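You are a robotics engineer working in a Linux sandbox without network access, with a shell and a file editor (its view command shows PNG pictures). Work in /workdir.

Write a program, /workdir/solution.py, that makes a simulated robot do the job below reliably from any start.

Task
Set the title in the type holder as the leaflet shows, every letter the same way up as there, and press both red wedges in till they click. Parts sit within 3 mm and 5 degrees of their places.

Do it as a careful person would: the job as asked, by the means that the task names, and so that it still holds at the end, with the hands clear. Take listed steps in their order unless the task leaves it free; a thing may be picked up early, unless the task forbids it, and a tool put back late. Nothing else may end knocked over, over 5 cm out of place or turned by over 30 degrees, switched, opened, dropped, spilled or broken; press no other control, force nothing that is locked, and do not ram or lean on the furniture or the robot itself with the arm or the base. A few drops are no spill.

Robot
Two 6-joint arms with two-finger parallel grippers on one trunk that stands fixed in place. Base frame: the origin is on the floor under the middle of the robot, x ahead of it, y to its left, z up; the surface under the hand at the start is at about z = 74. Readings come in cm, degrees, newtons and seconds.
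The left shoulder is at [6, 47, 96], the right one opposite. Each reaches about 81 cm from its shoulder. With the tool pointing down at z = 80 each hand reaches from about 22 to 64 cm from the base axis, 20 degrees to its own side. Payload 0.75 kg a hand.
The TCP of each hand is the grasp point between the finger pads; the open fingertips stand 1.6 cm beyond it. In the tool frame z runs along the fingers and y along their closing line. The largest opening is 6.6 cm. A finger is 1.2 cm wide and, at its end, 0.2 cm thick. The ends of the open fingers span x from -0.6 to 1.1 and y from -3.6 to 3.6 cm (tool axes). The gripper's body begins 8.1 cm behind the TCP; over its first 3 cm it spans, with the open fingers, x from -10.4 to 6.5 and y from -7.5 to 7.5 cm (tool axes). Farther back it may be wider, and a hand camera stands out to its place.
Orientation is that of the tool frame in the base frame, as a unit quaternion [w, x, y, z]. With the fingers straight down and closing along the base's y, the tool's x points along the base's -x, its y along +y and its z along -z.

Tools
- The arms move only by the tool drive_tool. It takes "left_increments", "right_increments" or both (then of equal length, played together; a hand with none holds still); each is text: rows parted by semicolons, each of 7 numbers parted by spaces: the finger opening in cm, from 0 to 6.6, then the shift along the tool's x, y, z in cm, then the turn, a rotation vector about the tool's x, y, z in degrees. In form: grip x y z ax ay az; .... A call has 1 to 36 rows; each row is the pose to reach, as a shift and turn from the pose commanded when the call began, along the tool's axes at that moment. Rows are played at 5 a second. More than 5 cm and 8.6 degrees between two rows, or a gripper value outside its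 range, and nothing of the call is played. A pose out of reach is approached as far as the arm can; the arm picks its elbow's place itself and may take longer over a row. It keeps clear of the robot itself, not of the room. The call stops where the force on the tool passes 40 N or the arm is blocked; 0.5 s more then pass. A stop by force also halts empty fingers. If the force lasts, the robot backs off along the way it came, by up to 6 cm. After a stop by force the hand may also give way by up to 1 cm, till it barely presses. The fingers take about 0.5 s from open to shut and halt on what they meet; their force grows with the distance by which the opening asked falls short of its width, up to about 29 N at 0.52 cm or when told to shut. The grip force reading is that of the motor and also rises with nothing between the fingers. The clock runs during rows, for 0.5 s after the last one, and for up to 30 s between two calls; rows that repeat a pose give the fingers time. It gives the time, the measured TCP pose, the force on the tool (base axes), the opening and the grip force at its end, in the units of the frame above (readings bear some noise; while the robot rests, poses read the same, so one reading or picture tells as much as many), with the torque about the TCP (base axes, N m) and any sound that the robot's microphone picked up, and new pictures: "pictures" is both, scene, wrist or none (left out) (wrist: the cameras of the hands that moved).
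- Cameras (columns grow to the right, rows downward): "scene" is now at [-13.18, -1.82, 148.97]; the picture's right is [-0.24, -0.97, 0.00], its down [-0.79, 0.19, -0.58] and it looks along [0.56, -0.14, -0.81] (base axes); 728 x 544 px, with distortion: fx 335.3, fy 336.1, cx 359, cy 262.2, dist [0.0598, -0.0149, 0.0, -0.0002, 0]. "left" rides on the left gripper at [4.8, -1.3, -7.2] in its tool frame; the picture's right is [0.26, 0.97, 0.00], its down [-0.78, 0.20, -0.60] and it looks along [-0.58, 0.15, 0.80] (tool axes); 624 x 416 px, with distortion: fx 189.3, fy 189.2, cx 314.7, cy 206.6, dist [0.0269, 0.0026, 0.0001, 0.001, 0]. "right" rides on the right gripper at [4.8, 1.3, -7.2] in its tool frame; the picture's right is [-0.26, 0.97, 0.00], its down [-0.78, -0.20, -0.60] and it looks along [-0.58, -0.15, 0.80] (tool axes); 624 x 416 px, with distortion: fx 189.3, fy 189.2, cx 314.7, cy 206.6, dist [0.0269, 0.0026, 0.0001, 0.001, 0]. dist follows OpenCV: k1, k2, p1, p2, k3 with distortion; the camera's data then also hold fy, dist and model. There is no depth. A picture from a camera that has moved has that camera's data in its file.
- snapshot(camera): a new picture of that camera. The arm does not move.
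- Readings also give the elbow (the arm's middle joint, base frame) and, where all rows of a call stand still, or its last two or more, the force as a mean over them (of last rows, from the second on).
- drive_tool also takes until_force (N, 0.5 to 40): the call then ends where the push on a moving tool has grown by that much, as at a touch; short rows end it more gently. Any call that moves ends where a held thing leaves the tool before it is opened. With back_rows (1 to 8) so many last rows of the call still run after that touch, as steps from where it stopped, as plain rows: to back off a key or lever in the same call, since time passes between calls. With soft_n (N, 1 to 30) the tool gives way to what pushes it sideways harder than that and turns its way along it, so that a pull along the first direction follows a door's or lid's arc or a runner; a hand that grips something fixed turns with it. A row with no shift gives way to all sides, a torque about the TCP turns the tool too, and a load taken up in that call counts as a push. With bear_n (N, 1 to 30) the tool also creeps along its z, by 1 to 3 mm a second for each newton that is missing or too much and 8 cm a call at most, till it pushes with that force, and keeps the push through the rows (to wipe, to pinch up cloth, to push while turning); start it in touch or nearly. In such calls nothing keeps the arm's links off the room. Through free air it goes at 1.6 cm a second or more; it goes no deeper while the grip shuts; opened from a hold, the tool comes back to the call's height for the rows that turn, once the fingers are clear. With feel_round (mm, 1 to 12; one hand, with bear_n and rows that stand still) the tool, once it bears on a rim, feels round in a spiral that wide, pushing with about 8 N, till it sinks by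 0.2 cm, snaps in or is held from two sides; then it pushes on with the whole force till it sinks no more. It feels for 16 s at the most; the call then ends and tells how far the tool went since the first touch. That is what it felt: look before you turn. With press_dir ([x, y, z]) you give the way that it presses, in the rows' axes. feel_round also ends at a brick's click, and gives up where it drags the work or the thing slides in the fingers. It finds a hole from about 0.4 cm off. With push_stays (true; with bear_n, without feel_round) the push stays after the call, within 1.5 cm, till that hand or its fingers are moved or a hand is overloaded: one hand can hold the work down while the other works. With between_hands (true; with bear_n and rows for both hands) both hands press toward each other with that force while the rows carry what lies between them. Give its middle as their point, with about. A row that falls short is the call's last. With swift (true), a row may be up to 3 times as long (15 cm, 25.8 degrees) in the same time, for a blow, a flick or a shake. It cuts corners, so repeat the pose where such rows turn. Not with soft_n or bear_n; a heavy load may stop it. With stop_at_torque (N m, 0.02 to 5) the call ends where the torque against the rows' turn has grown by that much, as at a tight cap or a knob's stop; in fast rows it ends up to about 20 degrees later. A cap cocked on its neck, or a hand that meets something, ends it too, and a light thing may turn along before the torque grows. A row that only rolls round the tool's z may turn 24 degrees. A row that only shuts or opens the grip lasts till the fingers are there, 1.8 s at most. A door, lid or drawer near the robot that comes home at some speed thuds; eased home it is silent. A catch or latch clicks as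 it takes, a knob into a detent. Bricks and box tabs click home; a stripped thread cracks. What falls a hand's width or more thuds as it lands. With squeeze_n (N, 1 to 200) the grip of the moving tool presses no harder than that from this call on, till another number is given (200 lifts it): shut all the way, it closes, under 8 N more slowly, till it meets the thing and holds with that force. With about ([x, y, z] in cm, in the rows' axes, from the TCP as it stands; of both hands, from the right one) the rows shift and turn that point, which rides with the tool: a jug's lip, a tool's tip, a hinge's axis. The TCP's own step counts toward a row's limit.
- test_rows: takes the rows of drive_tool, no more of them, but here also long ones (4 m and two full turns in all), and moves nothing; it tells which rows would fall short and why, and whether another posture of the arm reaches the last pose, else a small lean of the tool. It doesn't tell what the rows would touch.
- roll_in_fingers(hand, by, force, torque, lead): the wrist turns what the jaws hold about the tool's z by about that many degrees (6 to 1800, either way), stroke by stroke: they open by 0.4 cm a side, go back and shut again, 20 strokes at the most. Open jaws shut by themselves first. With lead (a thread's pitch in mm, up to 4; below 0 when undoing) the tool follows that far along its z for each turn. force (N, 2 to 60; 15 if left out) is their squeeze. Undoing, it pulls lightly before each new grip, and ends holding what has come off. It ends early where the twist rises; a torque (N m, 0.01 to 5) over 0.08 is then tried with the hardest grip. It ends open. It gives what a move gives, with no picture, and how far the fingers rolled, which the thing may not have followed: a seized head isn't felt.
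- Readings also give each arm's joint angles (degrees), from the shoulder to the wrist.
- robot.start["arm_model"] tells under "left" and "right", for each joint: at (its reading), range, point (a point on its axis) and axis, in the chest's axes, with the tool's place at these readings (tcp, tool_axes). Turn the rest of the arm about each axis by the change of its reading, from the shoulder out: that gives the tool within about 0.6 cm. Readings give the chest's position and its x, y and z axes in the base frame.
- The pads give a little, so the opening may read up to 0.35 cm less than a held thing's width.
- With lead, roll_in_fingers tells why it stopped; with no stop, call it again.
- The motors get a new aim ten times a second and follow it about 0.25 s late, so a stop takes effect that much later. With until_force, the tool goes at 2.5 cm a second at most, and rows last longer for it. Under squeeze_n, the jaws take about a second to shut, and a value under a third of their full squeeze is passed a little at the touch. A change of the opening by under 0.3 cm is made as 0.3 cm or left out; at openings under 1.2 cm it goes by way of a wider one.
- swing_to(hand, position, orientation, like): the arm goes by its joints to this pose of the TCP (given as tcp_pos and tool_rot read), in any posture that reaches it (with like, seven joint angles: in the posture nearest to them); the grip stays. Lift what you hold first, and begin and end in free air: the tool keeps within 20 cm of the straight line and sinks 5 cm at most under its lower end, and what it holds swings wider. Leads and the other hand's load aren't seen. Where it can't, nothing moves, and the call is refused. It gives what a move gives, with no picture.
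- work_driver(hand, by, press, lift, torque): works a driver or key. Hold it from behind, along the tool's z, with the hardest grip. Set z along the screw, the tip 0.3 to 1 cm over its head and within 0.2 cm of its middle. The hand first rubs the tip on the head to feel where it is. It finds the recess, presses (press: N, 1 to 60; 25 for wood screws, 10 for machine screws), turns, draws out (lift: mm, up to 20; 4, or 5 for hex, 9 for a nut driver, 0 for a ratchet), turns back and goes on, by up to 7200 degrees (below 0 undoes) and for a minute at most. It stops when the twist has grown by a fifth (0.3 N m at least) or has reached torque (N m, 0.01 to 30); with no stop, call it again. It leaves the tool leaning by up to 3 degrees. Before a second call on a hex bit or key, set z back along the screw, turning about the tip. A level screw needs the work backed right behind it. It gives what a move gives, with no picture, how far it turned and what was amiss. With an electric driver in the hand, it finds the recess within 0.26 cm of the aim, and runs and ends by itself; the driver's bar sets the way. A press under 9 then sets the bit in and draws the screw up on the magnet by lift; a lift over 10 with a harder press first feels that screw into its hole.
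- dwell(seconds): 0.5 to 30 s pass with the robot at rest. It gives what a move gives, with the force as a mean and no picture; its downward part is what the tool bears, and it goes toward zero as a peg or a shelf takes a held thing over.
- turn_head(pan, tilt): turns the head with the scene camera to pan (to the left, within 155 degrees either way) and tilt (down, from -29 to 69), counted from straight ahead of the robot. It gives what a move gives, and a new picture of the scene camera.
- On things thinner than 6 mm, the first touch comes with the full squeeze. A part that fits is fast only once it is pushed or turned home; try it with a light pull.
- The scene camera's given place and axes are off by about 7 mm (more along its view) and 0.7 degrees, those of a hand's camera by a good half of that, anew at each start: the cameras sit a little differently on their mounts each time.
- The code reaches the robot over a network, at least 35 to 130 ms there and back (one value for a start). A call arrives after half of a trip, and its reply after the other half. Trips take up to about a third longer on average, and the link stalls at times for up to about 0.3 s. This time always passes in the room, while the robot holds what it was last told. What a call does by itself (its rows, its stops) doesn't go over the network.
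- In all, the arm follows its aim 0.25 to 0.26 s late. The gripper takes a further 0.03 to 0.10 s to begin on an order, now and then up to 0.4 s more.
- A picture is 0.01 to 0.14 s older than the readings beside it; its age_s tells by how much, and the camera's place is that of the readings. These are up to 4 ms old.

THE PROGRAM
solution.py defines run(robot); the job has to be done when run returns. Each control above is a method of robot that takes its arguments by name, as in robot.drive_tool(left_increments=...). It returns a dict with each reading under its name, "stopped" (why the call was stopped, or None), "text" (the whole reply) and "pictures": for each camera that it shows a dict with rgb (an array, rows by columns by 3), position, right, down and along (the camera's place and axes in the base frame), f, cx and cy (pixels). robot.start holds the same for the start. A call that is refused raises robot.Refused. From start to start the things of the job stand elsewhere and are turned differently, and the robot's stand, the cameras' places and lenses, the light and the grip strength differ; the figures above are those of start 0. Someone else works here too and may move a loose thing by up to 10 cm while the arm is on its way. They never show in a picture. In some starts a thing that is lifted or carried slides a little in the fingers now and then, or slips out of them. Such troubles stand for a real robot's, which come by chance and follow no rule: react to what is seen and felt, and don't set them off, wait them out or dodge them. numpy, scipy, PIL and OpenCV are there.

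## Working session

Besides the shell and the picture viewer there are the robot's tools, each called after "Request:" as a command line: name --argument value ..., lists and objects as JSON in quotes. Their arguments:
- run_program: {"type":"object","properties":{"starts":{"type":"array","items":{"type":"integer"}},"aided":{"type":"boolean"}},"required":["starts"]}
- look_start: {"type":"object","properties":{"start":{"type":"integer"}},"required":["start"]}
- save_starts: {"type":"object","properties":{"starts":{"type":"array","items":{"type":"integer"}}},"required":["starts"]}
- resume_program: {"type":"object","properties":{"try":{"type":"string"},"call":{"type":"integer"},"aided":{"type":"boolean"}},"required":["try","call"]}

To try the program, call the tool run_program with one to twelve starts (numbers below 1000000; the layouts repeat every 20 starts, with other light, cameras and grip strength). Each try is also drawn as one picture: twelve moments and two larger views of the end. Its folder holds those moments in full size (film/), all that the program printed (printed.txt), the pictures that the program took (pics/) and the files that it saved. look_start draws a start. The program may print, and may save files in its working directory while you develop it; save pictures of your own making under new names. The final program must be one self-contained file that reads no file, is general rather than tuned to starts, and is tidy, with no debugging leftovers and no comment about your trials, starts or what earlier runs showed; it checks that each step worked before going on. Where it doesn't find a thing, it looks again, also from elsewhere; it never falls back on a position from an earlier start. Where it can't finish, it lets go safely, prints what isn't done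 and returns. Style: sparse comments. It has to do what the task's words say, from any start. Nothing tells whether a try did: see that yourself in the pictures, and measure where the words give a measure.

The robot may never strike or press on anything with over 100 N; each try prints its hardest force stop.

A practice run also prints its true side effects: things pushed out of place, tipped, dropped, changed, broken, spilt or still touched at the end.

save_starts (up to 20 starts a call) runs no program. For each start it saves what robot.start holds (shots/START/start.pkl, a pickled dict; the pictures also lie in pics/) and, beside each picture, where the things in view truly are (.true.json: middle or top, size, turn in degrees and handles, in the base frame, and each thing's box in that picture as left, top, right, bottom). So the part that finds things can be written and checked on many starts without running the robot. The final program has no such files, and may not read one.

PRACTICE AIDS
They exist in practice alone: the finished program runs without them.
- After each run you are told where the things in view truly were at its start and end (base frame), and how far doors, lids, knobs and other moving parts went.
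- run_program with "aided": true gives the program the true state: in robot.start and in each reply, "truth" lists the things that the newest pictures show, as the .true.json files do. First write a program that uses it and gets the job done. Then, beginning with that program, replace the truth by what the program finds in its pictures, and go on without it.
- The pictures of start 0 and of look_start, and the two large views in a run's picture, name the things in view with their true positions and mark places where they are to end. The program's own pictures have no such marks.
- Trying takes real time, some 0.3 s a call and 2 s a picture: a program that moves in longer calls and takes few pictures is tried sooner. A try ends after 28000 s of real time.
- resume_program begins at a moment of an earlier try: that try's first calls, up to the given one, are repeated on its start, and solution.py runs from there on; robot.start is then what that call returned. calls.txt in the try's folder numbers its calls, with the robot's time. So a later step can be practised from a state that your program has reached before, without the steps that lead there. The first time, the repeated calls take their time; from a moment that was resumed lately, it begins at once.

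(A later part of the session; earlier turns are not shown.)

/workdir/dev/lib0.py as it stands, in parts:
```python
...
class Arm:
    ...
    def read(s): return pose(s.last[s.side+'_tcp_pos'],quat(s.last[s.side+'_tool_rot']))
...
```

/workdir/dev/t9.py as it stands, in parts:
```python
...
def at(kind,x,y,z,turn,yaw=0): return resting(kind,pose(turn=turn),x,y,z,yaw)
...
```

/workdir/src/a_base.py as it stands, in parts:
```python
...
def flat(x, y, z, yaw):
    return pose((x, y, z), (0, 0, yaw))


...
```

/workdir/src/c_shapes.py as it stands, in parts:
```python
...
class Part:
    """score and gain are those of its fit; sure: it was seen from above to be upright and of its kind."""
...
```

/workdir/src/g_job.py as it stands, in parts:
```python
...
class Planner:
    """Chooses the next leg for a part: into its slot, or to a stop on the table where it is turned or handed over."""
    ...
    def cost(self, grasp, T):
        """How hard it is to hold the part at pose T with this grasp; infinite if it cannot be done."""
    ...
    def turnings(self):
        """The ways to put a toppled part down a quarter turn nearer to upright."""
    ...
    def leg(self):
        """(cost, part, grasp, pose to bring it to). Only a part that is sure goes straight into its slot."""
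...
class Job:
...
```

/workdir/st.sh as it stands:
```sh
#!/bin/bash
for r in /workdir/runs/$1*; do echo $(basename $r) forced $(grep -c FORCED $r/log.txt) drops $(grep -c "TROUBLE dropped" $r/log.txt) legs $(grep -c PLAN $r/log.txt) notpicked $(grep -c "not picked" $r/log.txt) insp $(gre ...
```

Request:
run_program --starts '[200,203,206,209,212,215,217,218]' --aided true

```text
start 200: the program ran to its end; ended at 726 s after 367 calls; force stops 0; side effects: none; picture: runs/027_start200/film.png
truly, at the start (base frame, cm): brass letter middle [35.1, -27.0, 76.0], turned -79.0 degrees; brass letter middle [47.5, 19.2, 76.0], turned -101.0 degrees; brass letter middle [44.5, -19.1, 76.0], turned 9.0 degrees; brass letter middle [51.2, 12.0, 76.0], turned -110.0 degrees; brass letter middle [40.8, 14.7, 76.0], turned -105.0 degrees; brass letter middle [39.2, -20.1, 76.0], turned -76.0 degrees; type spacer middle [46.0, 13.4, 75.7], turned 169.0 degrees; brass letter middle [34.0, -21.1, 76.0], turned -77.0 degrees; brass letter middle [52.7, 17.8, 76.0], turned -105.0 degrees; brass letter middle [45.6, -25.0, 76.0], turned -74.0 degrees; brass letter middle [40.3, -26.0, 76.0], turned 13.0 degrees; type spacer middle [42.3, 20.5, 75.7], turned -105.0 degrees; locking wedge middle [57.8, 16.5, 76.4], turned -109.0 degrees; locking wedge middle [50.9, -24.0, 76.4], turned -79.0 degrees; type galley middle [42.4, -22.5, 74.4], turned -79.0 degrees; type galley middle [49.3, 15.6, 74.4], turned -105.0 degrees
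truly, at the end (base frame, cm): brass letter middle [52.7, -9.5, 76.1], turned -90.0 degrees; brass letter middle [48.3, -1.6, 76.1], turned -90.0 degrees; brass letter middle [52.7, -5.5, 76.1], turned -90.0 degrees; brass letter middle [52.7, -3.5, 76.1], turned -90.0 degrees; brass letter middle [48.3, -5.9, 76.1], turned -90.0 degrees; brass letter middle [52.7, -0.1, 76.1], turned -90.0 degrees; type spacer middle [48.3, 0.1, 75.8], turned 90.0 degrees; brass letter middle [48.3, -7.9, 76.1], turned -90.0 degrees; brass letter middle [52.7, -1.8, 76.1], turned -90.0 degrees; brass letter middle [48.3, -3.9, 76.1], turned -90.0 degrees; brass letter middle [52.7, -7.6, 76.1], turned -90.0 degrees; type spacer middle [48.3, -9.7, 75.8], turned -90.0 degrees; locking wedge middle [52.7, 1.7, 76.6], turned -90.0 degrees; locking wedge middle [48.3, 1.7, 76.6], turned -91.0 degrees; type galley middle [42.4, -22.5, 74.4], turned -79.0 degrees; guide block middle [53.0, -40.2, 78.3], turned 0.0 degrees
The title is set and both wedges have clicked.

start 203: the program ran to its end; ended at 2522 s after 833 calls; force stops 0; side effects: none; picture: runs/027_start203/film.png
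truly, at the start (base frame, cm): brass letter middle [41.7, -27.6, 76.0], turned -73.0 degrees; brass letter middle [39.9, 14.6, 76.0], turned -75.0 degrees; brass letter middle [50.1, -18.7, 76.0], turned 15.0 degrees; brass letter middle [46.3, 9.8, 76.0], turned -84.0 degrees; brass letter middle [35.8, 7.7, 76.0], turned -79.0 degrees; brass letter middle [45.0, -20.3, 76.0], turned -70.0 degrees; type spacer middle [41.0, 8.7, 75.7], turned -165.0 degrees; brass letter middle [39.9, -21.8, 76.0], turned -71.0 degrees; brass letter middle [45.2, 15.7, 76.0], turned -79.0 degrees; brass letter middle [51.9, -24.4, 76.0], turned -68.0 degrees; brass letter middle [46.7, -26.0, 76.0], turned 19.0 degrees; type spacer middle [34.7, 13.6, 75.7], turned -79.0 degrees; locking wedge middle [50.3, 16.7, 76.4], turned -83.0 degrees; locking wedge middle [57.0, -22.9, 76.4], turned -73.0 degrees; type galley middle [48.4, -22.4, 74.4], turned -73.0 degrees; type galley middle [43.1, 12.2, 74.4], turned -79.0 degrees
truly, at the end (base frame, cm): 
The title is set and both wedges have clicked.

start 206: the program ran to its end; ended at 2868 s after 914 calls; force stops 0; side effects: none; picture: runs/027_start206/film.png
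truly, at the start (base frame, cm): brass letter middle [47.7, -27.2, 76.0], turned -74.0 degrees; brass letter middle [46.8, 15.8, 76.0], turned -93.0 degrees; brass letter middle [56.4, -18.5, 76.0], turned 14.0 degrees; brass letter middle [51.4, 9.2, 76.0], turned -102.0 degrees; brass letter middle [40.8, 10.5, 76.0], turned -97.0 degrees; brass letter middle [51.2, -20.0, 76.0], turned -71.0 degrees; type spacer middle [46.1, 9.8, 75.7], turned 177.0 degrees; brass letter middle [46.1, -21.4, 76.0], turned -72.0 degrees; brass letter middle [52.1, 15.1, 76.0], turned -97.0 degrees; brass letter middle [58.0, -24.3, 76.0], turned -69.0 degrees; brass letter middle [52.8, -25.8, 76.0], turned 18.0 degrees; type spacer middle [41.5, 16.4, 75.7], turned -97.0 degrees; locking wedge middle [57.4, 14.5, 76.4], turned -101.0 degrees; locking wedge middle [63.1, -22.9, 76.4], turned -74.0 degrees; type galley middle [54.6, -22.1, 74.4], turned -74.0 degrees; guide block middle [53.0, -40.2, 78.3], turned 0.0 degrees
truly, at the end (base frame, cm): brass letter middle [52.7, -9.5, 76.1], turned -90.0 degrees; brass letter middle [46.8, 15.8, 76.0], turned -93.0 degrees; brass letter middle [52.7, -5.5, 76.1], turned -90.0 degrees; brass letter middle [52.7, -3.5, 76.1], turned -90.0 degrees; brass letter middle [52.7, -1.8, 76.1], turned -90.0 degrees; brass letter middle [52.7, -0.1, 76.1], turned -90.0 degrees; type spacer middle [46.1, 9.8, 75.7], turned 177.0 degrees; brass letter middle [46.1, -21.4, 76.0], turned -72.0 degrees; brass letter middle [52.1, 15.1, 76.0], turned -97.0 degrees; brass letter middle [58.0, -24.3, 76.0], turned -69.0 degrees; brass letter middle [52.7, -7.6, 76.1], turned -90.0 degrees; type spacer middle [41.5, 16.4, 75.7], turned -97.0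 degrees; locking wedge middle [39.9, -3.6, 74.7], turned -120.0 degrees; locking wedge middle [63.1, -22.9, 76.4], turned -74.0 degrees; guide block middle [53.0, -40.2, 78.3], turned 0.0 degrees; type galley middle [49.1, 12.5, 74.4], turned -97.0 degrees
Stopped: too many tries have failed. Not set: wedge, spacer, M, E, M, O, spacer, wedge.

start 209: the program ran to its end; ended at 1800 s after 670 calls; force stops 0; side effects: none; picture: runs/027_start209/film.png
truly, at the start (base frame, cm): brass letter middle [47.8, -30.3, 76.0], turned -63.0 degrees; brass letter middle [37.6, 17.0, 76.0], turned -59.0 degrees; brass letter middle [54.5, -20.0, 76.0], turned 25.0 degrees; brass letter middle [45.2, 14.1, 76.0], turned -68.0 degrees; brass letter middle [35.6, 9.3, 76.0], turned -63.0 degrees; brass letter middle [49.7, -22.5, 76.0], turned -60.0 degrees; type spacer middle [40.3, 11.7, 75.7], turned -149.0 degrees; brass letter middle [45.0, -24.9, 76.0], turned -61.0 degrees; brass letter middle [42.4, 19.5, 76.0], turned -63.0 degrees; brass letter middle [57.3, -25.3, 76.0], turned -58.0 degrees; brass letter middle [52.5, -27.8, 76.0], turned 29.0 degrees; type spacer middle [32.9, 14.6, 75.7], turned -63.0 degrees; locking wedge middle [47.2, 21.9, 76.4], turned -67.0 degrees; locking wedge middle [62.0, -22.9, 76.4], turned -63.0 degrees; type galley middle [53.5, -23.9, 74.4], turned -63.0 degrees; type galley middle [41.4, 15.6, 74.4], turned -63.0 degrees
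truly, at the end (base frame, cm): brass letter middle [52.7, -9.5, 76.1], turned -90.0 degrees; brass letter middle [48.3, -1.6, 76.1], turned -90.0 degrees; brass letter middle [52.7, -5.5, 76.1], turned -90.0 degrees; brass letter middle [52.7, -3.5, 76.1], turned -90.0 degrees; brass letter middle [48.3, -5.9, 76.1], turned -90.0 degrees; brass letter middle [52.7, -0.1, 76.1], turned -90.0 degrees; type spacer middle [48.3, -9.7, 75.8], turned -90.0 degrees; brass letter middle [48.3, -7.9, 76.1], turned -90.0 degrees; brass letter middle [52.7, -1.8, 76.1], turned -90.0 degrees; brass letter middle [48.3, -3.9, 76.1], turned -90.0 degrees; brass letter middle [52.7, -7.6, 76.1], turned -90.0 degrees; type spacer middle [48.3, 0.2, 75.8], turned 91.0 degrees; locking wedge middle [52.7, 1.7, 76.6], turned -89.0 degrees; locking wedge middle [48.3, 1.7, 76.6], turned 90.0 degrees; type galley middle [41.4, 15.6, 74.4], turned -63.0 degrees; guide block middle [53.0, -40.2, 78.3], turned 0.0 degrees
The title is set and both wedges have clicked.

start 212: the program ran to its end; ended at 1463 s after 612 calls; force stops 0; side effects: none; picture: runs/027_start212/film.png
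truly, at the start (base frame, cm): brass letter middle [31.1, -19.8, 76.0], turned -124.0 degrees; brass letter middle [40.9, 17.2, 76.0], turned -54.0 degrees; brass letter middle [43.3, -20.8, 76.0], turned -36.0 degrees; brass letter middle [48.6, 14.9, 76.0], turned -63.0 degrees; brass letter middle [39.5, 9.3, 76.0], turned -58.0 degrees; brass letter middle [38.8, -17.8, 76.0], turned -121.0 degrees; type spacer middle [44.0, 12.0, 75.7], turned -144.0 degrees; brass letter middle [34.5, -14.8, 76.0], turned -122.0 degrees; brass letter middle [45.5, 20.0, 76.0], turned -58.0 degrees; brass letter middle [39.9, -25.8, 76.0], turned -119.0 degrees; brass letter middle [35.5, -22.8, 76.0], turned -32.0 degrees; type spacer middle [36.4, 14.4, 75.7], turned -58.0 degrees; locking wedge middle [50.0, 22.8, 76.4], turned -62.0 degrees; locking wedge middle [44.3, -28.8, 76.4], turned -124.0 degrees; type galley middle [44.8, 16.0, 74.4], turned -58.0 degrees; type galley middle [39.4, -21.8, 74.4], turned -124.0 degrees
truly, at the end (base frame, cm): brass letter middle [52.7, -9.5, 76.1], turned -90.0 degrees; brass letter middle [48.3, -1.6, 76.1], turned -90.0 degrees; brass letter middle [52.7, -5.5, 76.1], turned -90.0 degrees; brass letter middle [52.7, -3.5, 76.1], turned -90.0 degrees; brass letter middle [48.3, -5.9, 76.1], turned -90.0 degrees; brass letter middle [52.7, -0.1, 76.1], turned -90.0 degrees; type spacer middle [48.3, -9.7, 75.8], turned 90.0 degrees; brass letter middle [48.3, -3.9, 76.1], turned -90.0 degrees; brass letter middle [52.7, -1.8, 76.1], turned -90.0 degrees; brass letter middle [48.3, -7.9, 76.1], turned -90.0 degrees; brass letter middle [52.7, -7.6, 76.1], turned -90.0 degrees; type spacer middle [48.3, 0.1, 75.8], turned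 90.0 degrees; locking wedge middle [52.7, 1.7, 76.6], turned -91.0 degrees; locking wedge middle [48.3, 1.7, 76.6], turned 90.0 degrees; type galley middle [39.3, -21.8, 74.4], turned -124.0 degrees; type galley middle [44.8, 16.0, 74.4], turned -58.0 degrees
The title is set and both wedges have clicked.

start 215: the program ran to its end; ended at 1683 s after 638 calls; force stops 0; side effects: none; picture: runs/027_start215/film.png
truly, at the start (base frame, cm): brass letter middle [32.7, -16.1, 76.0], turned -124.0 degrees; brass letter middle [45.5, 17.1, 76.0], turned -75.0 degrees; brass letter middle [44.9, -17.1, 76.0], turned -36.0 degrees; brass letter middle [52.0, 12.3, 76.0], turned -84.0 degrees; brass letter middle [41.5, 10.2, 76.0], turned -79.0 degrees; brass letter middle [40.4, -14.1, 76.0], turned -121.0 degrees; type spacer middle [46.7, 11.2, 75.7], turned -165.0 degrees; brass letter middle [36.0, -11.1, 76.0], turned -122.0 degrees; brass letter middle [50.8, 18.2, 76.0], turned -79.0 degrees; brass letter middle [41.6, -22.1, 76.0], turned -119.0 degrees; brass letter middle [37.1, -19.1, 76.0], turned -32.0 degrees; type spacer middle [40.3, 16.1, 75.7], turned -79.0 degrees; locking wedge middle [56.0, 19.2, 76.4], turned -83.0 degrees; locking wedge middle [46.0, -25.0, 76.4], turned -124.0 degrees; type galley middle [41.0, -18.1, 74.4], turned -124.0 degrees; type galley middle [48.8, 14.7, 74.4], turned -79.0 degrees
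truly, at the end (base frame, cm): brass letter middle [52.7, -9.5, 76.1], turned -90.0 degrees; brass letter middle [48.3, -1.6, 76.1], turned -90.0 degrees; brass letter middle [52.7, -5.5, 76.1], turned -90.0 degrees; brass letter middle [52.7, -3.5, 76.1], turned -90.0 degrees; brass letter middle [52.7, -1.8, 76.1], turned -90.0 degrees; brass letter middle [52.7, -0.1, 76.1], turned -90.0 degrees; type spacer middle [48.3, -9.7, 75.8], turned -90.0 degrees; brass letter middle [48.3, -3.9, 76.1], turned -90.0 degrees; brass letter middle [48.3, -5.9, 76.1], turned -90.0 degrees; brass letter middle [48.3, -7.9, 76.1], turned -90.0 degrees; brass letter middle [52.7, -7.6, 76.1], turned -90.0 degrees; type spacer middle [48.3, 0.2, 75.8], turned -91.0 degrees; locking wedge middle [52.7, 1.7, 76.6], turned 91.0 degrees; locking wedge middle [48.3, 1.7, 76.6], turned 90.0 degrees; type galley middle [41.0, -18.1, 74.4], turned -124.0 degrees; guide block middle [53.0, -40.2, 78.3], turned 0.0 degrees
The title is set and both wedges have clicked.

start 217: the program ran to its end; ended at 1361 s after 585 calls; force stops 0; side effects: none; picture: runs/027_start217/film.png
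truly, at the start (base frame, cm): brass letter middle [36.3, -28.8, 76.0], turned -80.0 degrees; brass letter middle [43.5, 19.5, 76.0], turned -77.0 degrees; brass letter middle [45.8, -21.0, 76.0], turned 8.0 degrees; brass letter middle [49.8, 14.3, 76.0], turned -86.0 degrees; brass letter middle [39.2, 12.7, 76.0], turned -81.0 degrees; brass letter middle [40.5, -21.9, 76.0], turned -77.0 degrees; type spacer middle [44.4, 13.5, 75.7], turned -167.0 degrees; brass letter middle [35.3, -22.8, 76.0], turned -78.0 degrees; brass letter middle [48.9, 20.3, 76.0], turned -81.0 degrees; brass letter middle [46.8, -26.9, 76.0], turned -75.0 degrees; brass letter middle [41.5, -27.8, 76.0], turned 12.0 degrees; type spacer middle [38.3, 18.7, 75.7], turned -81.0 degrees; locking wedge middle [54.1, 21.1, 76.4], turned -85.0 degrees; locking wedge middle [52.1, -26.0, 76.4], turned -80.0 degrees; type galley middle [43.7, -24.4, 74.4], turned -80.0 degrees; type galley middle [46.6, 16.9, 74.4], turned -81.0 degrees
truly, at the end (base frame, cm): brass letter middle [52.7, -9.5, 76.1], turned -90.0 degrees; brass letter middle [48.3, -1.6, 76.1], turned -90.0 degrees; brass letter middle [52.7, -5.5, 76.1], turned -90.0 degrees; brass letter middle [52.7, -3.5, 76.1], turned -90.0 degrees; brass letter middle [52.7, -1.8, 76.1], turned -90.0 degrees; brass letter middle [52.7, 0.0, 76.1], turned -90.0 degrees; type spacer middle [48.3, -9.7, 75.8], turned -90.0 degrees; brass letter middle [48.3, -7.9, 76.1], turned -90.0 degrees; brass letter middle [48.3, -5.9, 76.1], turned -90.0 degrees; brass letter middle [48.3, -3.9, 76.1], turned -90.0 degrees; brass letter middle [52.7, -7.6, 76.1], turned -90.0 degrees; type spacer middle [48.3, 0.1, 75.8], turned -91.0 degrees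; locking wedge middle [48.3, 1.7, 76.6], turned -90.0 degrees; locking wedge middle [52.7, 1.7, 76.6], turned -90.0 degrees; type galley middle [43.7, -24.4, 74.4], turned -80.0 degrees; type galley middle [46.6, 16.9, 74.4], turned -81.0 degrees
The title is set and both wedges have clicked.

start 218: the program ran to its end; ended at 1623 s after 650 calls; force stops 0; side effects: none; picture: runs/027_start218/film.png
truly, at the start (base frame, cm): brass letter middle [41.0, -29.2, 76.0], turned -85.0 degrees; brass letter middle [46.8, 20.0, 76.0], turned -82.0 degrees; brass letter middle [51.1, -22.3, 76.0], turned 3.0 degrees; brass letter middle [52.6, 14.4, 76.0], turned -91.0 degrees; brass letter middle [41.9, 13.7, 76.0], turned -86.0 degrees; brass letter middle [45.7, -22.7, 76.0], turned -82.0 degrees; type spacer middle [47.2, 14.0, 75.7], turned -172.0 degrees; brass letter middle [40.5, -23.2, 76.0], turned -83.0 degrees; brass letter middle [52.2, 20.4, 76.0], turned -86.0 degrees; brass letter middle [51.6, -28.3, 76.0], turned -80.0 degrees; brass letter middle [46.3, -28.7, 76.0], turned 7.0 degrees; type spacer middle [41.5, 19.7, 75.7], turned -86.0 degrees; locking wedge middle [57.5, 20.7, 76.4], turned -90.0 degrees; locking wedge middle [56.9, -27.8, 76.4], turned -85.0 degrees; type galley middle [48.7, -25.5, 74.4], turned -85.0 degrees; type galley middle [49.7, 17.2, 74.4], turned -86.0 degrees
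truly, at the end (base frame, cm): brass letter middle [52.7, -9.5, 76.1], turned -90.0 degrees; brass letter middle [48.3, -1.6, 76.1], turned -90.0 degrees; brass letter middle [52.7, -5.5, 76.1], turned -90.0 degrees; brass letter middle [52.7, -3.5, 76.1], turned -90.0 degrees; brass letter middle [48.3, -5.9, 76.1], turned -90.0 degrees; brass letter middle [52.7, -0.1, 76.1], turned -89.0 degrees; type spacer middle [48.3, 0.1, 75.8], turned 90.0 degrees; brass letter middle [48.3, -7.9, 76.1], turned -90.0 degrees; brass letter middle [52.7, -1.8, 76.1], turned -90.0 degrees; brass letter middle [48.3, -3.9, 76.1], turned -90.0 degrees; brass letter middle [52.7, -7.6, 76.1], turned -90.0 degrees; type spacer middle [48.3, -9.7, 75.8], turned -90.0 degrees; locking wedge middle [48.3, 1.7, 76.6], turned 90.0 degrees; locking wedge middle [52.7, 1.6, 76.6], turned -89.0 degrees; type galley middle [48.7, -25.5, 74.4], turned -85.0 degrees; type galley middle [49.7, 17.2, 74.4], turned -86.0 degrees
The title is set and both wedges have clicked.
```

```bash
cd /workdir; ./st.sh 027; python3 -c "
import cv2
im=cv2.imread('runs/027_start203/film.png')
h=im.shape[0]; cv2.imwrite('v/a.png',cv2.resize(im[int(h*.6):],None,fx=.8,fy=.8,interpolation=cv2.INTER_AREA))"; tail -12 runs/027_start203/log.txt | cut -c1-160; echo; grep -vE "^   (mv|creep)|holder \[" runs/027_start206/log.txt | awk '/SET T/{f=1} f' | cut -c1-175 | sed 's/, None, 1.3//' | head -70
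```

```text
027_start200 forced 3 drops 3 legs 19 notpicked 0 insp 0 none 0 rough 0 drags 0 unconf 0 stops 0
027_start203 forced 12 drops 12 legs 44 notpicked 2 insp 20 none 0 rough 3 drags 0 unconf 2 stops 0
027_start206 forced 10 drops 11 legs 51 notpicked 5 insp 31 none 0 rough 3 drags 0 unconf 0 stops 0
027_start209 forced 8 drops 8 legs 35 notpicked 0 insp 11 none 0 rough 1 drags 0 unconf 0 stops 0
027_start212 forced 10 drops 10 legs 33 notpicked 0 insp 7 none 0 rough 0 drags 0 unconf 0 stops 0
027_start215 forced 8 drops 8 legs 33 notpicked 0 insp 9 none 0 rough 0 drags 0 unconf 0 stops 1
027_start217 forced 5 drops 8 legs 31 notpicked 2 insp 5 none 0 rough 0 drags 0 unconf 0 stops 0
027_start218 forced 6 drops 6 legs 31 notpicked 2 insp 9 none 0 rough 1 drags 0 unconf 1 stops 0
  press [-2.17  5.69  0.99] [-2.2 -1.5 12.6]
  press [-2.17  5.67  0.99] [-0.5 -0.7 12.9]
  press [-2.17  5.66  0.98] [ 2.1  1.2 16.7]
  press [-2.18  5.66  0.99] [ 1.3  1.4 18.5]
  press [-2.16  5.64  1.01] [ 3.7  3.2 19.3]
  press [-2.16  5.63  1.  ] [ 1.9  2.4 19.7]
  press [-2.16  5.63  1.  ] [ 1.9  0.7 22.4]
  press [-2.16  5.62  0.99] [ 2.8  3.7 24. ]
   !! 2513.3 ['heard: snap'] None []
  press [-2.09  5.68  0.88] [ 4.2  5.9 24.7]
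   mv r t2518 [-2.1   4.85  7.75] err [-0.13 -0.11 -0.15] 0.2 F [-0.3, -0.6, -2.3] g 2.88
   mv r t2522 [-15. -30.  17.] err [ 0.05 -0.02  0.07] 0.3 F [2.8, 1.6, -0.5] g 2.88

  SET T(2.1 4.0 0.94 0 q0.58/1579) [-0.08  0.04  0.02 -0.01 -0.01  0.02]
PLAN 1.7 wedge(6.7 18.7 0.79 -11 q0.94/956!) <wedge ('l', 90, 35)> wedge(2.2 5.7 0.92 0 q0.00/0)
  seen [wedge(6.8 18.6 0.77 -11 q0.84/891!)]
  gripped 2.08 [-0.11 -0.03 -0.22]
  held [ 0.   -0.04 -0.09 -0.61  0.01  0.17] 0.96
FORCED carry 0.87
TROUBLE dropped at [2.61 6.71 6.93] insert wedge
  seen [spacer(-4.4 13.9 0.81 87 q0.71/1098!), E(1.6 19.2 0.79 -6 q0.69/1127!), O(-3.7 19.8 0.77 -2 q0.60/994!)]
  INSPECT wedge [2.54 6.15] wedge(2.6 5.6 1.62 178 up[ 0.06 -0.79  0.61] q0.46/6461) [0.46 6.46 0.48 6.43]
PLAN 11.0 wedge(2.6 5.6 1.62 178 up[ 0.06 -0.79  0.61] q0.46/6461) <wedge ('l', -90, 3)> wedge(-12.0 5.0 0.00 -180 up[ 0. -1.  0.] q0.00/0)
  relocated [wedge(2.6 5.7 1.63 177 up[ 0.06 -0.79  0.61] q0.47/2563)]
  gripped 2.38 [-0.13  0.07 -0.29]
  held [-0.03  0.05 -0.05 -2.19  0.17  0.01] 0.46
  held [ 0.    0.1  -0.09 -0.42  0.16  0.06] 0.52
  down at [-0.01  0.07 -0.02]
  seen []
  seen [spacer(-9.0 20.3 0.79 -7 q0.69/1038!)]
  INSPECT wedge [-11.8    5.19] wedge(-12.0 5.0 -0.26 -1 up[ 0.    0.99 -0.1 ] q0.70/3825) [0.7  3.83 0.68 3.56]
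  SET T(2.1 4.0 0.93 0 q0.62/1642) [-0.06  0.04  0.02 -0.09 -0.03  0.06]
PLAN 6.3 wedge(-12.0 5.0 -0.17 -1 up[ 0.    0.99 -0.1 ] q0.70/3825) <wedge ('r', -90, 35)> wedge(-11.0 0.0 0.00 -180 q0.00/0)
  relocated [wedge(-11.9 5.1 -0.20 -1 up[ 0.   1.  -0.1] q0.29/871)]
  gripped 2.08 [0.04 0.06 0.05]
  held [-0.02  0.03 -0.    0.33  0.03  0.04] 0.84
  held [-0.04 -0.   -0.03  1.07  0.21  0.08] 0.79
  down at [0.06 0.06 0.07]
  seen [wedge(-10.9 0.2 0.02 0 q0.32/2676!)]
PLAN 3.9 wedge(-10.9 0.2 0.02 0 q0.32/2676!) <wedge ('l', 90, 35)> wedge(2.2 5.7 0.92 0 q0.00/0)
  seen [wedge(-11.1 0.0 -0.08 -0 q0.86/1369!)]
  gripped 2.08 [ 0.01 -0.22  0.11]
  held [ 0.    0.01  0.06 -0.14  0.02  0.16] 0.96
FORCED lift
TROUBLE dropped at [-10.92  -0.17   7.04] pick wedge
  seen [spacer(-4.4 13.7 0.78 87 q0.71/1240!), wedge(-10.9 -0.2 -0.04 -2 q0.81/1125!)]
PLAN 1.7 wedge(-10.9 -0.2 -0.04 -2 q0.81/1125!) <wedge ('l', 90, 35)> wedge(2.2 5.7 0.92 0 q0.00/0)
  seen [wedge(-10.9 -0.2 -0.09 -2 q0.86/1346!)]
  gripped 2.35 [-0.16  0.05 -0.29]
TROUBLE not picked
  seen [spacer(-4.4 13.7 0.78 87 q0.71/1281!), wedge(-11.0 -0.3 -0.04 -1 q0.81/1178!)]
PLAN 4.5 wedge(-11.0 -0.3 -0.04 -1 q0.81/1178!) <wedge ('l', 90, 35)> wedge(2.2 5.7 0.92 0 q0.00/0)
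  seen [wedge(-11.0 -0.2 -0.06 -1 q0.87/1243!)]
  gripped 2.08 [-0.05  0.05  0.03]
  held [-0.    0.01  0.03 -0.15 -0.01 -0.04] 0.96
FORCED carry 0.74
TROUBLE dropped at [-0.29  3.97  6.79] insert wedge
  seen [spacer(-4.5 13.8 0.83 87 q0.78/1262!), O(-3.7 19.8 0.79 -3 q0.55/683!), E(1.6 19.2 0.75 -8 q0.57/979!)]
  INSPECT wedge [-2.5   5.29] wedge(-2.5 5.4 0.87 54 up[ 0.63 -0.63  0.44] q0.71/6908) [0.71 6.91 0.72 6.88]
PLAN 11.6 wedge(-2.5 5.4 0.87 54 up[ 0.63 -0.63  0.44] q0.71/6908) <wedge ('r', 180, 15, array([ 0.  , -0.4 ,  2.32]), 1.3)> wedge(-12.0 5.0 0.00 60 up[ 0.   -0.82  0.57] q0.0
  relocated [wedge(-2.4 5.2 0.86 51 up[ 0.63 -0.64  0.44] q0.71/2065)]
  gripped 2.1 [-0.14 -0.03  0.03]
  held [-0.02 -0.02 -0.06 -2.04  0.12 -0.03] 0.64
  held [-0.01  0.15 -0.21  0.02 -0.02  0.07] 0.67
  down at [ 0.1  -0.05 -0.33]
  seen []
  seen []
  INSPECT wedge [-12.32   5.31] wedge(-12.3 5.5 -0.41 51 up[-0.03 -0.99 -0.1 ] q0.67/3194) [0.67 3.19 0.69 3.12]
  SET T(2.1 3.9 0.92 0 q0.66/1502) [-0.06  0.02  0.01 -0.09 -0.04  0.13]
PLAN 8.1 wedge(12.8 -18.7 0.80 16 q0.93/1054!) <wedge ('r', 0, -20)> wedge(-11.0 -1.5 0.00 60 q0.00/0)
  relocated [wedge(12.6 -18.9 0.78 14 q0.61/487)]
TROUBLE not picked
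PLAN 8.1 wedge(12.6 -18.9 0.78 14 q0.61/487) <wedge ('r', 180, 30)> wedge(-11.0 -1.5 0.00 -30 q0.00/0)
  seen [wedge(12.5 -18.9 0.81 16 q0.94/1152!), M(7.4 -20.3 0.70 21 q0.77/2330!)]
TROUBLE not picked
PLAN 9.1 wedge(-12.3 5.5 -0.21 51 up[-0.03 -0.99 -0.1 ] q0.67/3194) <wedge ('l', -90, 3)> wedge(-12.0 5.0 0.00 0 up[ 0. -1.  0.] q0.00/0)
  relocated [wedge(-12.5 5.5 -0.25 52 up[-0.04 -0.99 -0.11] q0.69/814)]
  gripped 2.1 [-0.04 -0.02 -0.18]
  held [-0.02 -0.43  0.15 -1.63  0.16 -0.06] 0.71
  held [-0.02  0.95  0.19 28.58  0.01 -0.06] 0.75
  down at [-0.12  0.13 -0.88]
  seen []
  seen [spacer(-9.0 20.3 0.79 -7 q0.69/1141!)]
```

View /workdir/v/a.png

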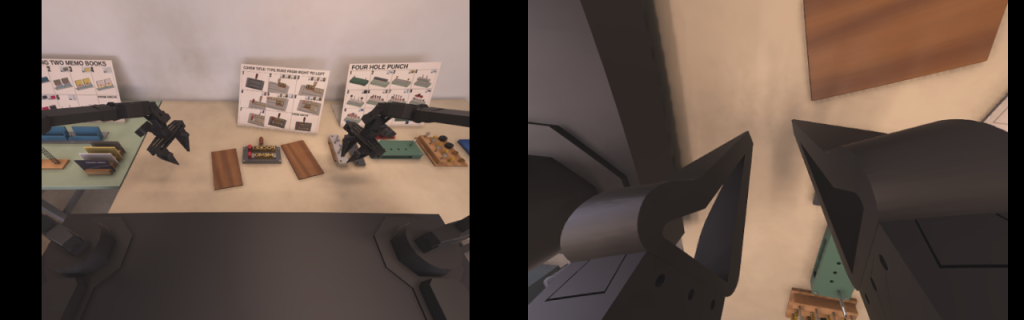

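```bash
cd /workdir && grep -vE "^   (mv|creep)|holder \[|^  seen|SET T" runs/027_start206/log.txt | awk '/down at \[-0.12  0.13 -0.88/{f=1} f' | cut -c1-165 | sed 's/, None, 1.3//; s/ q0.00\/0)//; s/wedge/w/g; s/  */ /g' | head -64
```

```text
 down at [-0.12 0.13 -0.88]
 INSPECT w [-11.91 5. ] w(-11.9 4.9 -0.25 -1 up[-0.01 -1. -0.09] q0.64/4084) [0.64 4.08 0.64 4.07]
PLAN 8.0 w(-11.9 4.9 -0.15 -1 up[-0.01 -1. -0.09] q0.64/4084) <w ('l', 90, 24)> w(-11.0 0.0 0.00 -30 up[ 0. -1. 0.]
 relocated [w(-11.9 4.9 -0.13 -1 up[-0.01 -1. -0.09] q0.31/1025)]
 gripped 2.08 [ 0.14 -0.05 0.01]
 held [ 0. 0.04 0.03 -2.89 0.08 -0.05] 0.83
 held [ 0.01 -0.08 0.07 -1.29 0.04 -0.01] 0.71
 down at [ 0.05 -0.2 0.2 ]
 INSPECT w [-10.79 0.02] w(-10.9 -0.1 -0.23 -30 up[-0.02 -1. -0.07] q0.70/3867) [0.7 3.87 0.7 3.84]
PLAN 7.8 w(-10.9 -0.1 -0.15 -30 up[-0.02 -1. -0.07] q0.70/3867) <w ('l', 90, 24)> w(-11.0 0.0 0.00 -30 up[ 0. -1. 0.]
 relocated [w(-10.8 -0.1 -0.12 -30 up[-0.02 -1. -0.08] q0.28/1288)]
 gripped 2.08 [ 0.03 0.08 -0.1 ]
 held [ 0.05 -0.05 -0.01 -4.18 -0.41 -0. ] 0.78
 held [ 0.04 -0.19 0.04 -2.65 -0.35 -0.01] 0.70
 down at [-0.06 0.22 0.23]
 INSPECT w [-10.9 0.38] w(-11.1 0.4 -0.26 -30 up[-0.02 -1. -0.09] q0.71/4043) [0.71 4.04 0.71 4.02]
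PLAN 7.4 w(-11.1 0.4 -0.17 -30 up[-0.02 -1. -0.09] q0.71/4043) <w ('l', 90, 24)> w(-11.0 0.0 0.00 -30 up[ 0. -1. 0.]
 relocated [w(-11.0 0.4 -0.15 -30 up[-0.02 -1. -0.09] q0.27/1250)]
 gripped 2.08 [-0.03 -0.04 -0.05]
 held [ 0.01 -0.04 -0.02 -2.8 -0. -0.04] 0.81
 held [ 0.02 -0.06 -0.01 -1.04 0.07 -0.03] 0.73
 down at [0.17 0.14 0.1 ]
 INSPECT w [-10.61 0.45] w(-10.7 0.2 -0.23 -30 up[-0.02 -1. -0.09] q0.75/3994) [0.75 3.99 0.74 3.99]
PLAN 7.3 w(-10.7 0.2 -0.18 -30 up[-0.02 -1. -0.09] q0.75/3994) <w ('l', 90, 24)> w(-11.0 0.0 0.00 -30 up[ 0. -1. 0.]
 relocated [w(-10.7 0.3 -0.15 -30 up[-0.02 -0.99 -0.1 ] q0.46/1272)]
 gripped 2.08 [-0.16 0.22 -0.17]
 held [ 0.04 -0. -0.06 -2.68 -0.26 -0.02] 0.80
 held [ 0.04 -0.1 -0.02 -1.62 -0.2 -0.02] 0.72
 down at [ 0.18 -0.16 0.2 ]
 INSPECT w [-10.58 -0.08] w(-10.7 -0.1 -0.25 -31 up[-0.02 -1. -0.09] q0.68/4123) [0.68 4.12 0.73 4.07]
PLAN 8.1 w(-10.7 -0.1 -0.17 -31 up[-0.02 -1. -0.09] q0.68/4123) <w ('l', 90, 24)> w(-11.0 0.0 0.00 -30 up[ 0. -1. 0.]
 relocated [w(-10.6 -0.1 -0.16 -31 up[-0.01 -1. -0.1 ] q0.47/1304)]
 gripped 2.08 [-0.13 0.02 0.04]
 held [ 0.02 -0.01 -0.04 -2.11 -0.18 -0.02] 0.81
 held [ 0.03 -0.01 -0.02 1.09 -0.08 -0.02] 0.75
 down at [ 0.32 -0.12 0.08]
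 INSPECT w [-10.57 -0.02] w(-10.7 -0.2 -0.30 147 up[ 0.02 1. -0.1 ] q0.69/4271) [0.69 4.27 0.7 4.24]
PLAN 8.5 w(-10.7 -0.2 -0.18 147 up[ 0.02 1. -0.1 ] q0.69/4271) <w ('l', -90, 24)> w(-11.0 0.0 0.00 150 up[0. 1. 0.]
 relocated [w(-10.6 -0.1 -0.14 148 up[ 0.02 0.99 -0.11] q0.59/1253)]
 gripped 2.1 [-0.25 0.2 -0.32]
 held [-0.03 -0.01 -0.05 2.47 0.18 -0.03] 0.80
 held [-0.04 0.09 -0.02 0.55 0.25 -0.01] 0.72
 down at [ 0.08 -0.12 0.22]
 INSPECT w [-10.86 0.07] w(-11.0 -0.1 -0.28 150 up[ 0.04 1. -0.09] q0.70/3884) [0.7 3.88 0.71 3.87]
PLAN 8.1 w(-11.0 -0.1 -0.19 150 up[ 0.04 1. -0.09] q0.70/3884) <w ('l', -90, 24)> w(-11.0 0.0 0.00 150 up[0. 1. 0.]
 relocated [w(-10.9 -0.0 -0.17 150 up[ 0.04 0.99 -0.09] q0.33/1327)]
 gripped 2.1 [ 0.06 -0.12 -0.03]
 held [-0.01 0.05 -0.01 3.02 -0.06 -0.03] 0.80
 held [-0.02 0.09 0.03 0.81 -0.08 -0.04] 0.75
 down at [ 0.2 -0.09 0.13]
 INSPECT w [-10.61 -0.12] w(-10.8 -0.1 -0.23 -30 up[-0.02 -1. -0.1 ] q0.72/4217) [0.72 4.22 0.71 4.2 ]
PLAN 7.8 w(-10.8 -0.1 -0.18 -30 up[-0.02 -1. -0.1 ] q0.72/4217) <w ('l', 90, 24)> w(-11.0 0.0 0.00 -30 up[ 0. -1. 0.]
 relocated [w(-10.7 -0.1 -0.16 -30 up[-0.02 -1. -0.1 ] q0.24/1272)]
 gripped 2.1 [-0.06 0.1 -0.29]
 held [ 0.02 0.1 0. 0.85 -0.01 -0.04] 0.75
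 held [ 0.02 0.05 0.02 1.03 0.03 -0.03] 0.63
 down at [0.04 0.07 0.26]
 INSPECT w [-10.72 0.24] w(-10.9 0.2 -0.26 -30 up[-0.03 -1. -0.07] q0.65/4085) [0.65 4.08 0.67 4.08]
PLAN 8.0 w(-10.9 0.2 -0.16 -30 up[-0.03 -1. -0.07] q0.65/4085) <w ('l', 90, 24)> w(-11.0 0.0 0.00 -30 up[ 0. -1. 0.]
 relocated [w(-10.9 0.2 -0.13 -30 up[-0.03 -1. -0.08] q0.43/1271)]
 gripped 2.1 [-0.1 0.08 -0.35]
 held [ 0.03 -0.02 -0. -2.93 -0.32 -0.03] 0.82
 held [ 0.03 -0.11 0.03 -1.81 -0.21 -0.02] 0.73
 down at [ 0.04 -0.06 0.17]
```

```bash
cd /workdir && cat dev/t9.py; sed -n 20,60p dev/env.py
```

```text
# planner on awkward poses
exec(open('dev/env.py').read())
def say(*a): pass
class R: start=pickle.load(open('shots/4/start.pkl','rb'))
S=shots('021_start64'); v=S[S.tags.index('scene')]; table=Table(v); del S
def trial(n,kind,T,name):
    job=Job(R); job.calibration.origin=flat(50.5,-4,74,0); job.table=table
    for slot in job.slots[:n]: slot.part=Part(slot.kind,slot.pose)
    part=Part(kind,T,.7,3000); job.loose=[part]; t0=time.time()
    slot=[s for s in job.empty_slots() if s.kind==kind][0]
    c,_,g,goal=Planner(job,slot,part).leg()
    print(name,part,'%.1f'%c,g,goal is not None and Part(kind,goal),'%.1fs'%(time.time()-t0))
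def at(kind,x,y,z,turn,yaw=0): return resting(kind,pose(turn=turn),x,y,z,yaw)
if __name__=='__main__':
    trial(3,'K',at('K',2,1.5,1.0,(0,32,0)),'64')
    trial(3,'K',at('K',2.3,1.5,1.0,(0,-32,0)),'64b')
    trial(3,'K',at('K',2,.5,1.0,(0,32,0)),'64 tight')
    trial(6,'wedge',at('wedge',2.85,5.6,.85,(0,58,0)),'66')
    trial(6,'wedge',at('wedge',1.55,5.6,.85,(0,-58,0)),'66b')
    trial(6,'wedge',at('wedge',2.19,5.65,1.0,(0,0,0)),'wedge in slot')
    trial(7,'spacer',at('spacer',-2.19,-5.4,.92,(90,0,0)),'spacer flat at end')
    trial(7,'spacer',at('spacer',-2.19,0,.92,(90,0,0)),'spacer flat mid')
    trial(12,'spacer',at('spacer',-2.19,4.8,.92,(90,0,0)),'spacer flat last')
    trial(12,'spacer',at('spacer',-2.19,5.4,.92,(90,0,0)),'spacer flat last2')
    trial(4,'E',at('E',2.19,2.6,.92,(90,0,0)),'E flat')
    trial(4,'E',at('E',2.19,2.7,.92,(0,0,0),90),'E turned')
    trial(1,'O',at('O',11.6,-3.5,0,(0,90,0),134),'O far')
    trial(1,'O',at('O',14,0,0,(0,90,0),0),'O farther')
    trial(1,'O',at('O',6.2,-2.2,0,(0,90,0),0),'O corner')
    trial(1,'O',at('O',-6.0,0,0,(0,90,0),0),'O front')
    trial(7,'spacer',at('spacer',2.19,0,3.22,(90,0,0)),'spacer on letters')
            v=v.without([apply(v.tool,p) for p in both_fingers([FINGER[0],np.vstack([FINGER[0][4:],FINGER[1],FINGER_ROOT])],v.gap)])
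        self.c[i]=v
        if len(self.c)>12: del self.c[next(iter(self.c))]
        return v
def shots(run): return Lazy(pickle.load(open(glob.glob(f'/workdir/runs/{run}*')[0]+'/shots.pkl','rb')))
def inspections(S):
    T=S.tags; i=0
    while i<len(T):
        if T[i][:7]=='circle ':
            j=i
            while j<len(T) and T[j]==T[i] and np.all(S.raw[j]['spot']==S.raw[i]['spot']): j+=1
            yield T[i][7:],i,j; i=j
        else: i+=1
def overlay(view,faces,T,img,sc,col=(0,255,0),off=(0,0)):
    X=inv(view.camera)@T; eye=inv(X)[:3,3]
    for P,n,key in faces:
        if (eye-P[0])@n<=0: continue
        C=in_front(apply(X,P))
        if len(C)>2: cv2.polylines(img,[np.round(((view.project(C)-off+.5)*sc-.5)*16).astype(np.int32)],True,col,1,cv2.LINE_AA,4)
    return img
def around(view,T,r,sc,gain=1):
    u,v=view.project(apply(inv(view.camera)@T,[[0,0,0]]))[0].round().astype(int)
    im=cv2.copyMakeBorder(view.img,400,400,400,400,0)[v+400-r:v+400+r,u+400-r:u+400+r]
    return bgr(im,sc,gain),(u-r,v-r)
def label(im,t): return cv2.putText(np.ascontiguousarray(im),str(t),(3,14),0,.45,(0,255,255))

def kind_of(t): return 'wedge' if 'wedge' in t['name'] else 'spacer' if 'spacer' in t['name'] else {v:k for k,v in WIDTH.items()}[t['size'][0]]
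def truth(v): return [t for t in v.reply.get('truth',[]) if any(w in t['name'] for w in('letter','spacer','wedge'))]
def things(v): return [(kind_of(t),flat(t['centre'][0]-50.5,t['centre'][1]+4,t['centre'][2]-74-t['size'][2]/2,t['yaw']+90)) for t in truth(v)]
RUNS=['008','009','010_start3','012_start1','012_start4','012_start5','012_start6','012_start7']
```

```bash
cd /workdir && cat > dev/t10.py <<'EOF'
exec(open('dev/t9.py').read().split("if __name__")[0])
job=Job(R); job.calibration.origin=flat(50.5,-4,74,0); job.table=table
for slot in job.slots[:6]: slot.part=Part(slot.kind,slot.pose)
slot=job.slots[6]
for tilt,z in ((90,0),(95.5,-.17),(95.5,0)):
  for x,y,yaw in ((-11,0,-30),(-12,5,0)):
    part=Part('wedge',at('wedge',x,y,z,(tilt,0,0),yaw),.7,3000); job.loose=[part]
    P=Planner(job,slot,part); ways=P.turnings()
    r=sorted(((c+P.cost(g,part.pose),c,P.cost(g,part.pose),g) for c,g,T in ways),key=lambda a:a[0])[:3]
    c,_,g,goal=P.leg()
    print(tilt,z,x,y,'ideal %.1f'%P.ideal,['%.1f %.1f %s'%(a[1],a[2],a[3].name[:3]) for a in r],'-> %.1f'%c,g.name[:3],Part('wedge',goal))
EOF
OMP_NUM_THREADS=1 python3 dev/t10.py
```

```text
90 0 -11 0 ideal 1.1 ["1.1 inf ('r', -90, 50)", "1.8 inf ('r', -90, 42)", "2.8 inf ('r', -90, 35)"] -> 7.1 ('l', 90, 30) wedge(-11.0 -0.0 0.00 0 up[0. 1. 0.] q0.00/0)
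90 0 -12 5 ideal 1.1 ["2.8 0.8 ('r', -90, 35)", "2.4 1.6 ('r', 90, -48)", "1.1 inf ('r', -90, 50)"] -> 4.9 ('r', -90, 35) wedge(-11.0 0.0 0.00 -180 q0.00/0)
95.5 -0.17 -11 0 ideal 1.1 ["1.1 inf ('r', -90, 50)", "1.8 inf ('r', -90, 42)", "2.8 inf ('r', -90, 35)"] -> 7.1 ('l', 90, 30) wedge(-11.0 -0.0 0.00 0 up[0. 1. 0.] q0.00/0)
95.5 -0.17 -12 5 ideal 1.1 ["2.8 1.9 ('r', -90, 35)", "1.1 inf ('r', -90, 50)", "1.8 inf ('r', -90, 42)"] -> 6.0 ('r', -90, 35) wedge(-11.0 0.0 0.00 -180 q0.00/0)
95.5 0 -11 0 ideal 1.1 ["1.1 inf ('r', -90, 50)", "1.8 inf ('r', -90, 42)", "2.8 inf ('r', -90, 35)"] -> 7.1 ('l', 90, 30) wedge(-11.0 -0.0 0.00 0 up[0. 1. 0.] q0.00/0)
95.5 0 -12 5 ideal 1.1 ["2.8 1.8 ('r', -90, 35)", "1.1 inf ('r', -90, 50)", "1.8 inf ('r', -90, 42)"] -> 5.9 ('r', -90, 35) wedge(-11.0 0.0 0.00 -180 q0.00/0)
```

```bash
cd /workdir && grep -B6 -A2 "TROUBLE stopped" runs/027_start215/log.txt | cut -c1-230; echo; grep -E "FORCED|TROUBLE dropped|!!" runs/027_start217/log.txt | cut -c1-110; echo; for r in 203 217 218; do grep -vE "^   (mv|creep)|holder \[" runs/027_start$r/log.txt | grep -B2 -E "not picked|not confirmed" | cut -c1-150 | sed 's/, None, 1.3//; s/ q0.00\/0)//; s/wedge/w/g; s/  */ /g'; done
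```

```text
  seen []
   mv l t1512 [-27.99   0.48  11.31] err [-0.06  0.06 -0.16] 0.5 F [-0.9, 5.3, 0.9] g 6.58
   !! 1516.5 [] None ["left hand out of reach, approached as far as the arm can: row 21 (row 21: the arm would meet the robot's body; short by 0.6 cm and 4.0 degrees)"]
   mv l t1516 [-34.25   7.9    8.14] err [ 1.57 -1.89  2.48] 19.0 F [2.5, -6.2, 3.6] g 6.54
   !! 1518.1 [] None ["left hand out of reach, approached as far as the arm can: row 5 (row 5: the arm would meet the robot's body; short by 1.1 cm and 4.0 degrees)"]
   mv l t1518 [-34.25   7.9    8.14] err [ 0.34 -1.54  2.99] 11.5 F [0.6, -0.9, 1.5] g 6.58
TROUBLE stopped
   mv l t1528 [-18.03   6.01  11.  ] err [-0.24 -0.39  0.66] 1.1 F [1.8, -2.6, -0.4] g 6.58
  seen []

FORCED carry 0.82
TROUBLE dropped at [-10.1    6.74   6.12] put K
   !! 332.4 [] stopped in row 8 (right hand): the held thing left the tool; the commanded pose is now the meas
TROUBLE dropped at [-11.67  -4.9    5.85] pick T
   !! 436.5 [] stopped in row 6 (right hand): the held thing left the tool; the commanded pose is now the meas
TROUBLE dropped at [-11.79  -4.28   6.79] insert T
FORCED carry 1.00
TROUBLE dropped at [2.13 5.61 6.97] insert wedge
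FORCED carry 0.82
TROUBLE dropped at [-10.73   5.15   7.32] put wedge
FORCED lift
TROUBLE dropped at [-14.87  -7.08   6.69] pick wedge
   !! 900.4 ['heard: snap'] None []
FORCED carry 1.00
TROUBLE dropped at [-13.21   2.51   6.36] put spacer
   !! 1139.2 [] stopped in row 9 (left hand): the held thing left the tool; the commanded pose is now the meas
TROUBLE dropped at [-1.45 24.57  6.49] pick E
   !! 1352.7 ['heard: snap'] None []

PLAN 1.9 T(-10.8 0.1 -0.22 150 up[-0.67 0.03 -0.74] q0.50/2296) <T ('r', 180, 50)> T(-11.0 -0.0 0.00 -30 up[-1. 0. 0.]
 relocated [T(-11.0 0.0 -0.22 149 up[-0.68 0.03 -0.74] q0.33/87)]
TROUBLE not picked
--
 seen [M(-10.7 -4.9 -0.11 0 q0.85/2244!)]
 SET spacer(-2.2 -6.1 0.92 -180 q0.31/828) [ -0.01 -0.32 -0. 0.01 -0.05 -179.98]
TROUBLE not confirmed
--
PLAN 7.6 spacer(-12.8 1.6 -0.04 114 up[0.01 1. 0.03] q0.68/1798) <spacer ('r', 90, 15)> spacer(-12.0 3.5 0.00 -180 up[0. 1. 0.]
 relocated [spacer(-12.7 1.8 -0.08 114 up[0.01 1. 0.04] q0.44/129)]
TROUBLE not picked
--
 in at [-0.01 -0.01 -0.1 ] [-2.9 5.4 5.5]
 SET spacer(-2.1 4.6 0.91 -0 q0.25/-355) [ 0.07 0.46 -0.01 -0. 0.04 -0.02]
TROUBLE not confirmed
 seen [w(-14.8 -7.1 0.00 1 q0.87/793!)]
 gripped 2.35 [-0.03 0.2 -0.48]
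TROUBLE not picked
--
 seen []
 relocated [spacer(-12.8 2.0 -0.00 2 q0.63/131)]
TROUBLE not picked
 seen []
 relocated [E(-8.2 17.8 0.71 1 q0.28/-457)]
TROUBLE not picked
--
PLAN 3.5 E(-15.4 0.0 -0.00 -28 up[-1. -0. -0.] q0.72/2158) <E ('r', 0, 35)> E(-11.0 0.0 0.00 0
 relocated [E(-15.2 -0.0 -0.07 -30 up[-1. 0.01 -0. ] q0.32/400)]
TROUBLE not picked
--
 in at [ 0.04 -0.11 0.04] [-4. 5.9 5.9]
 SET spacer(-2.2 4.5 0.92 0 q0.33/122) [ 0.04 0.36 -0. -0. 0.02 0.02]
TROUBLE not confirmed
```

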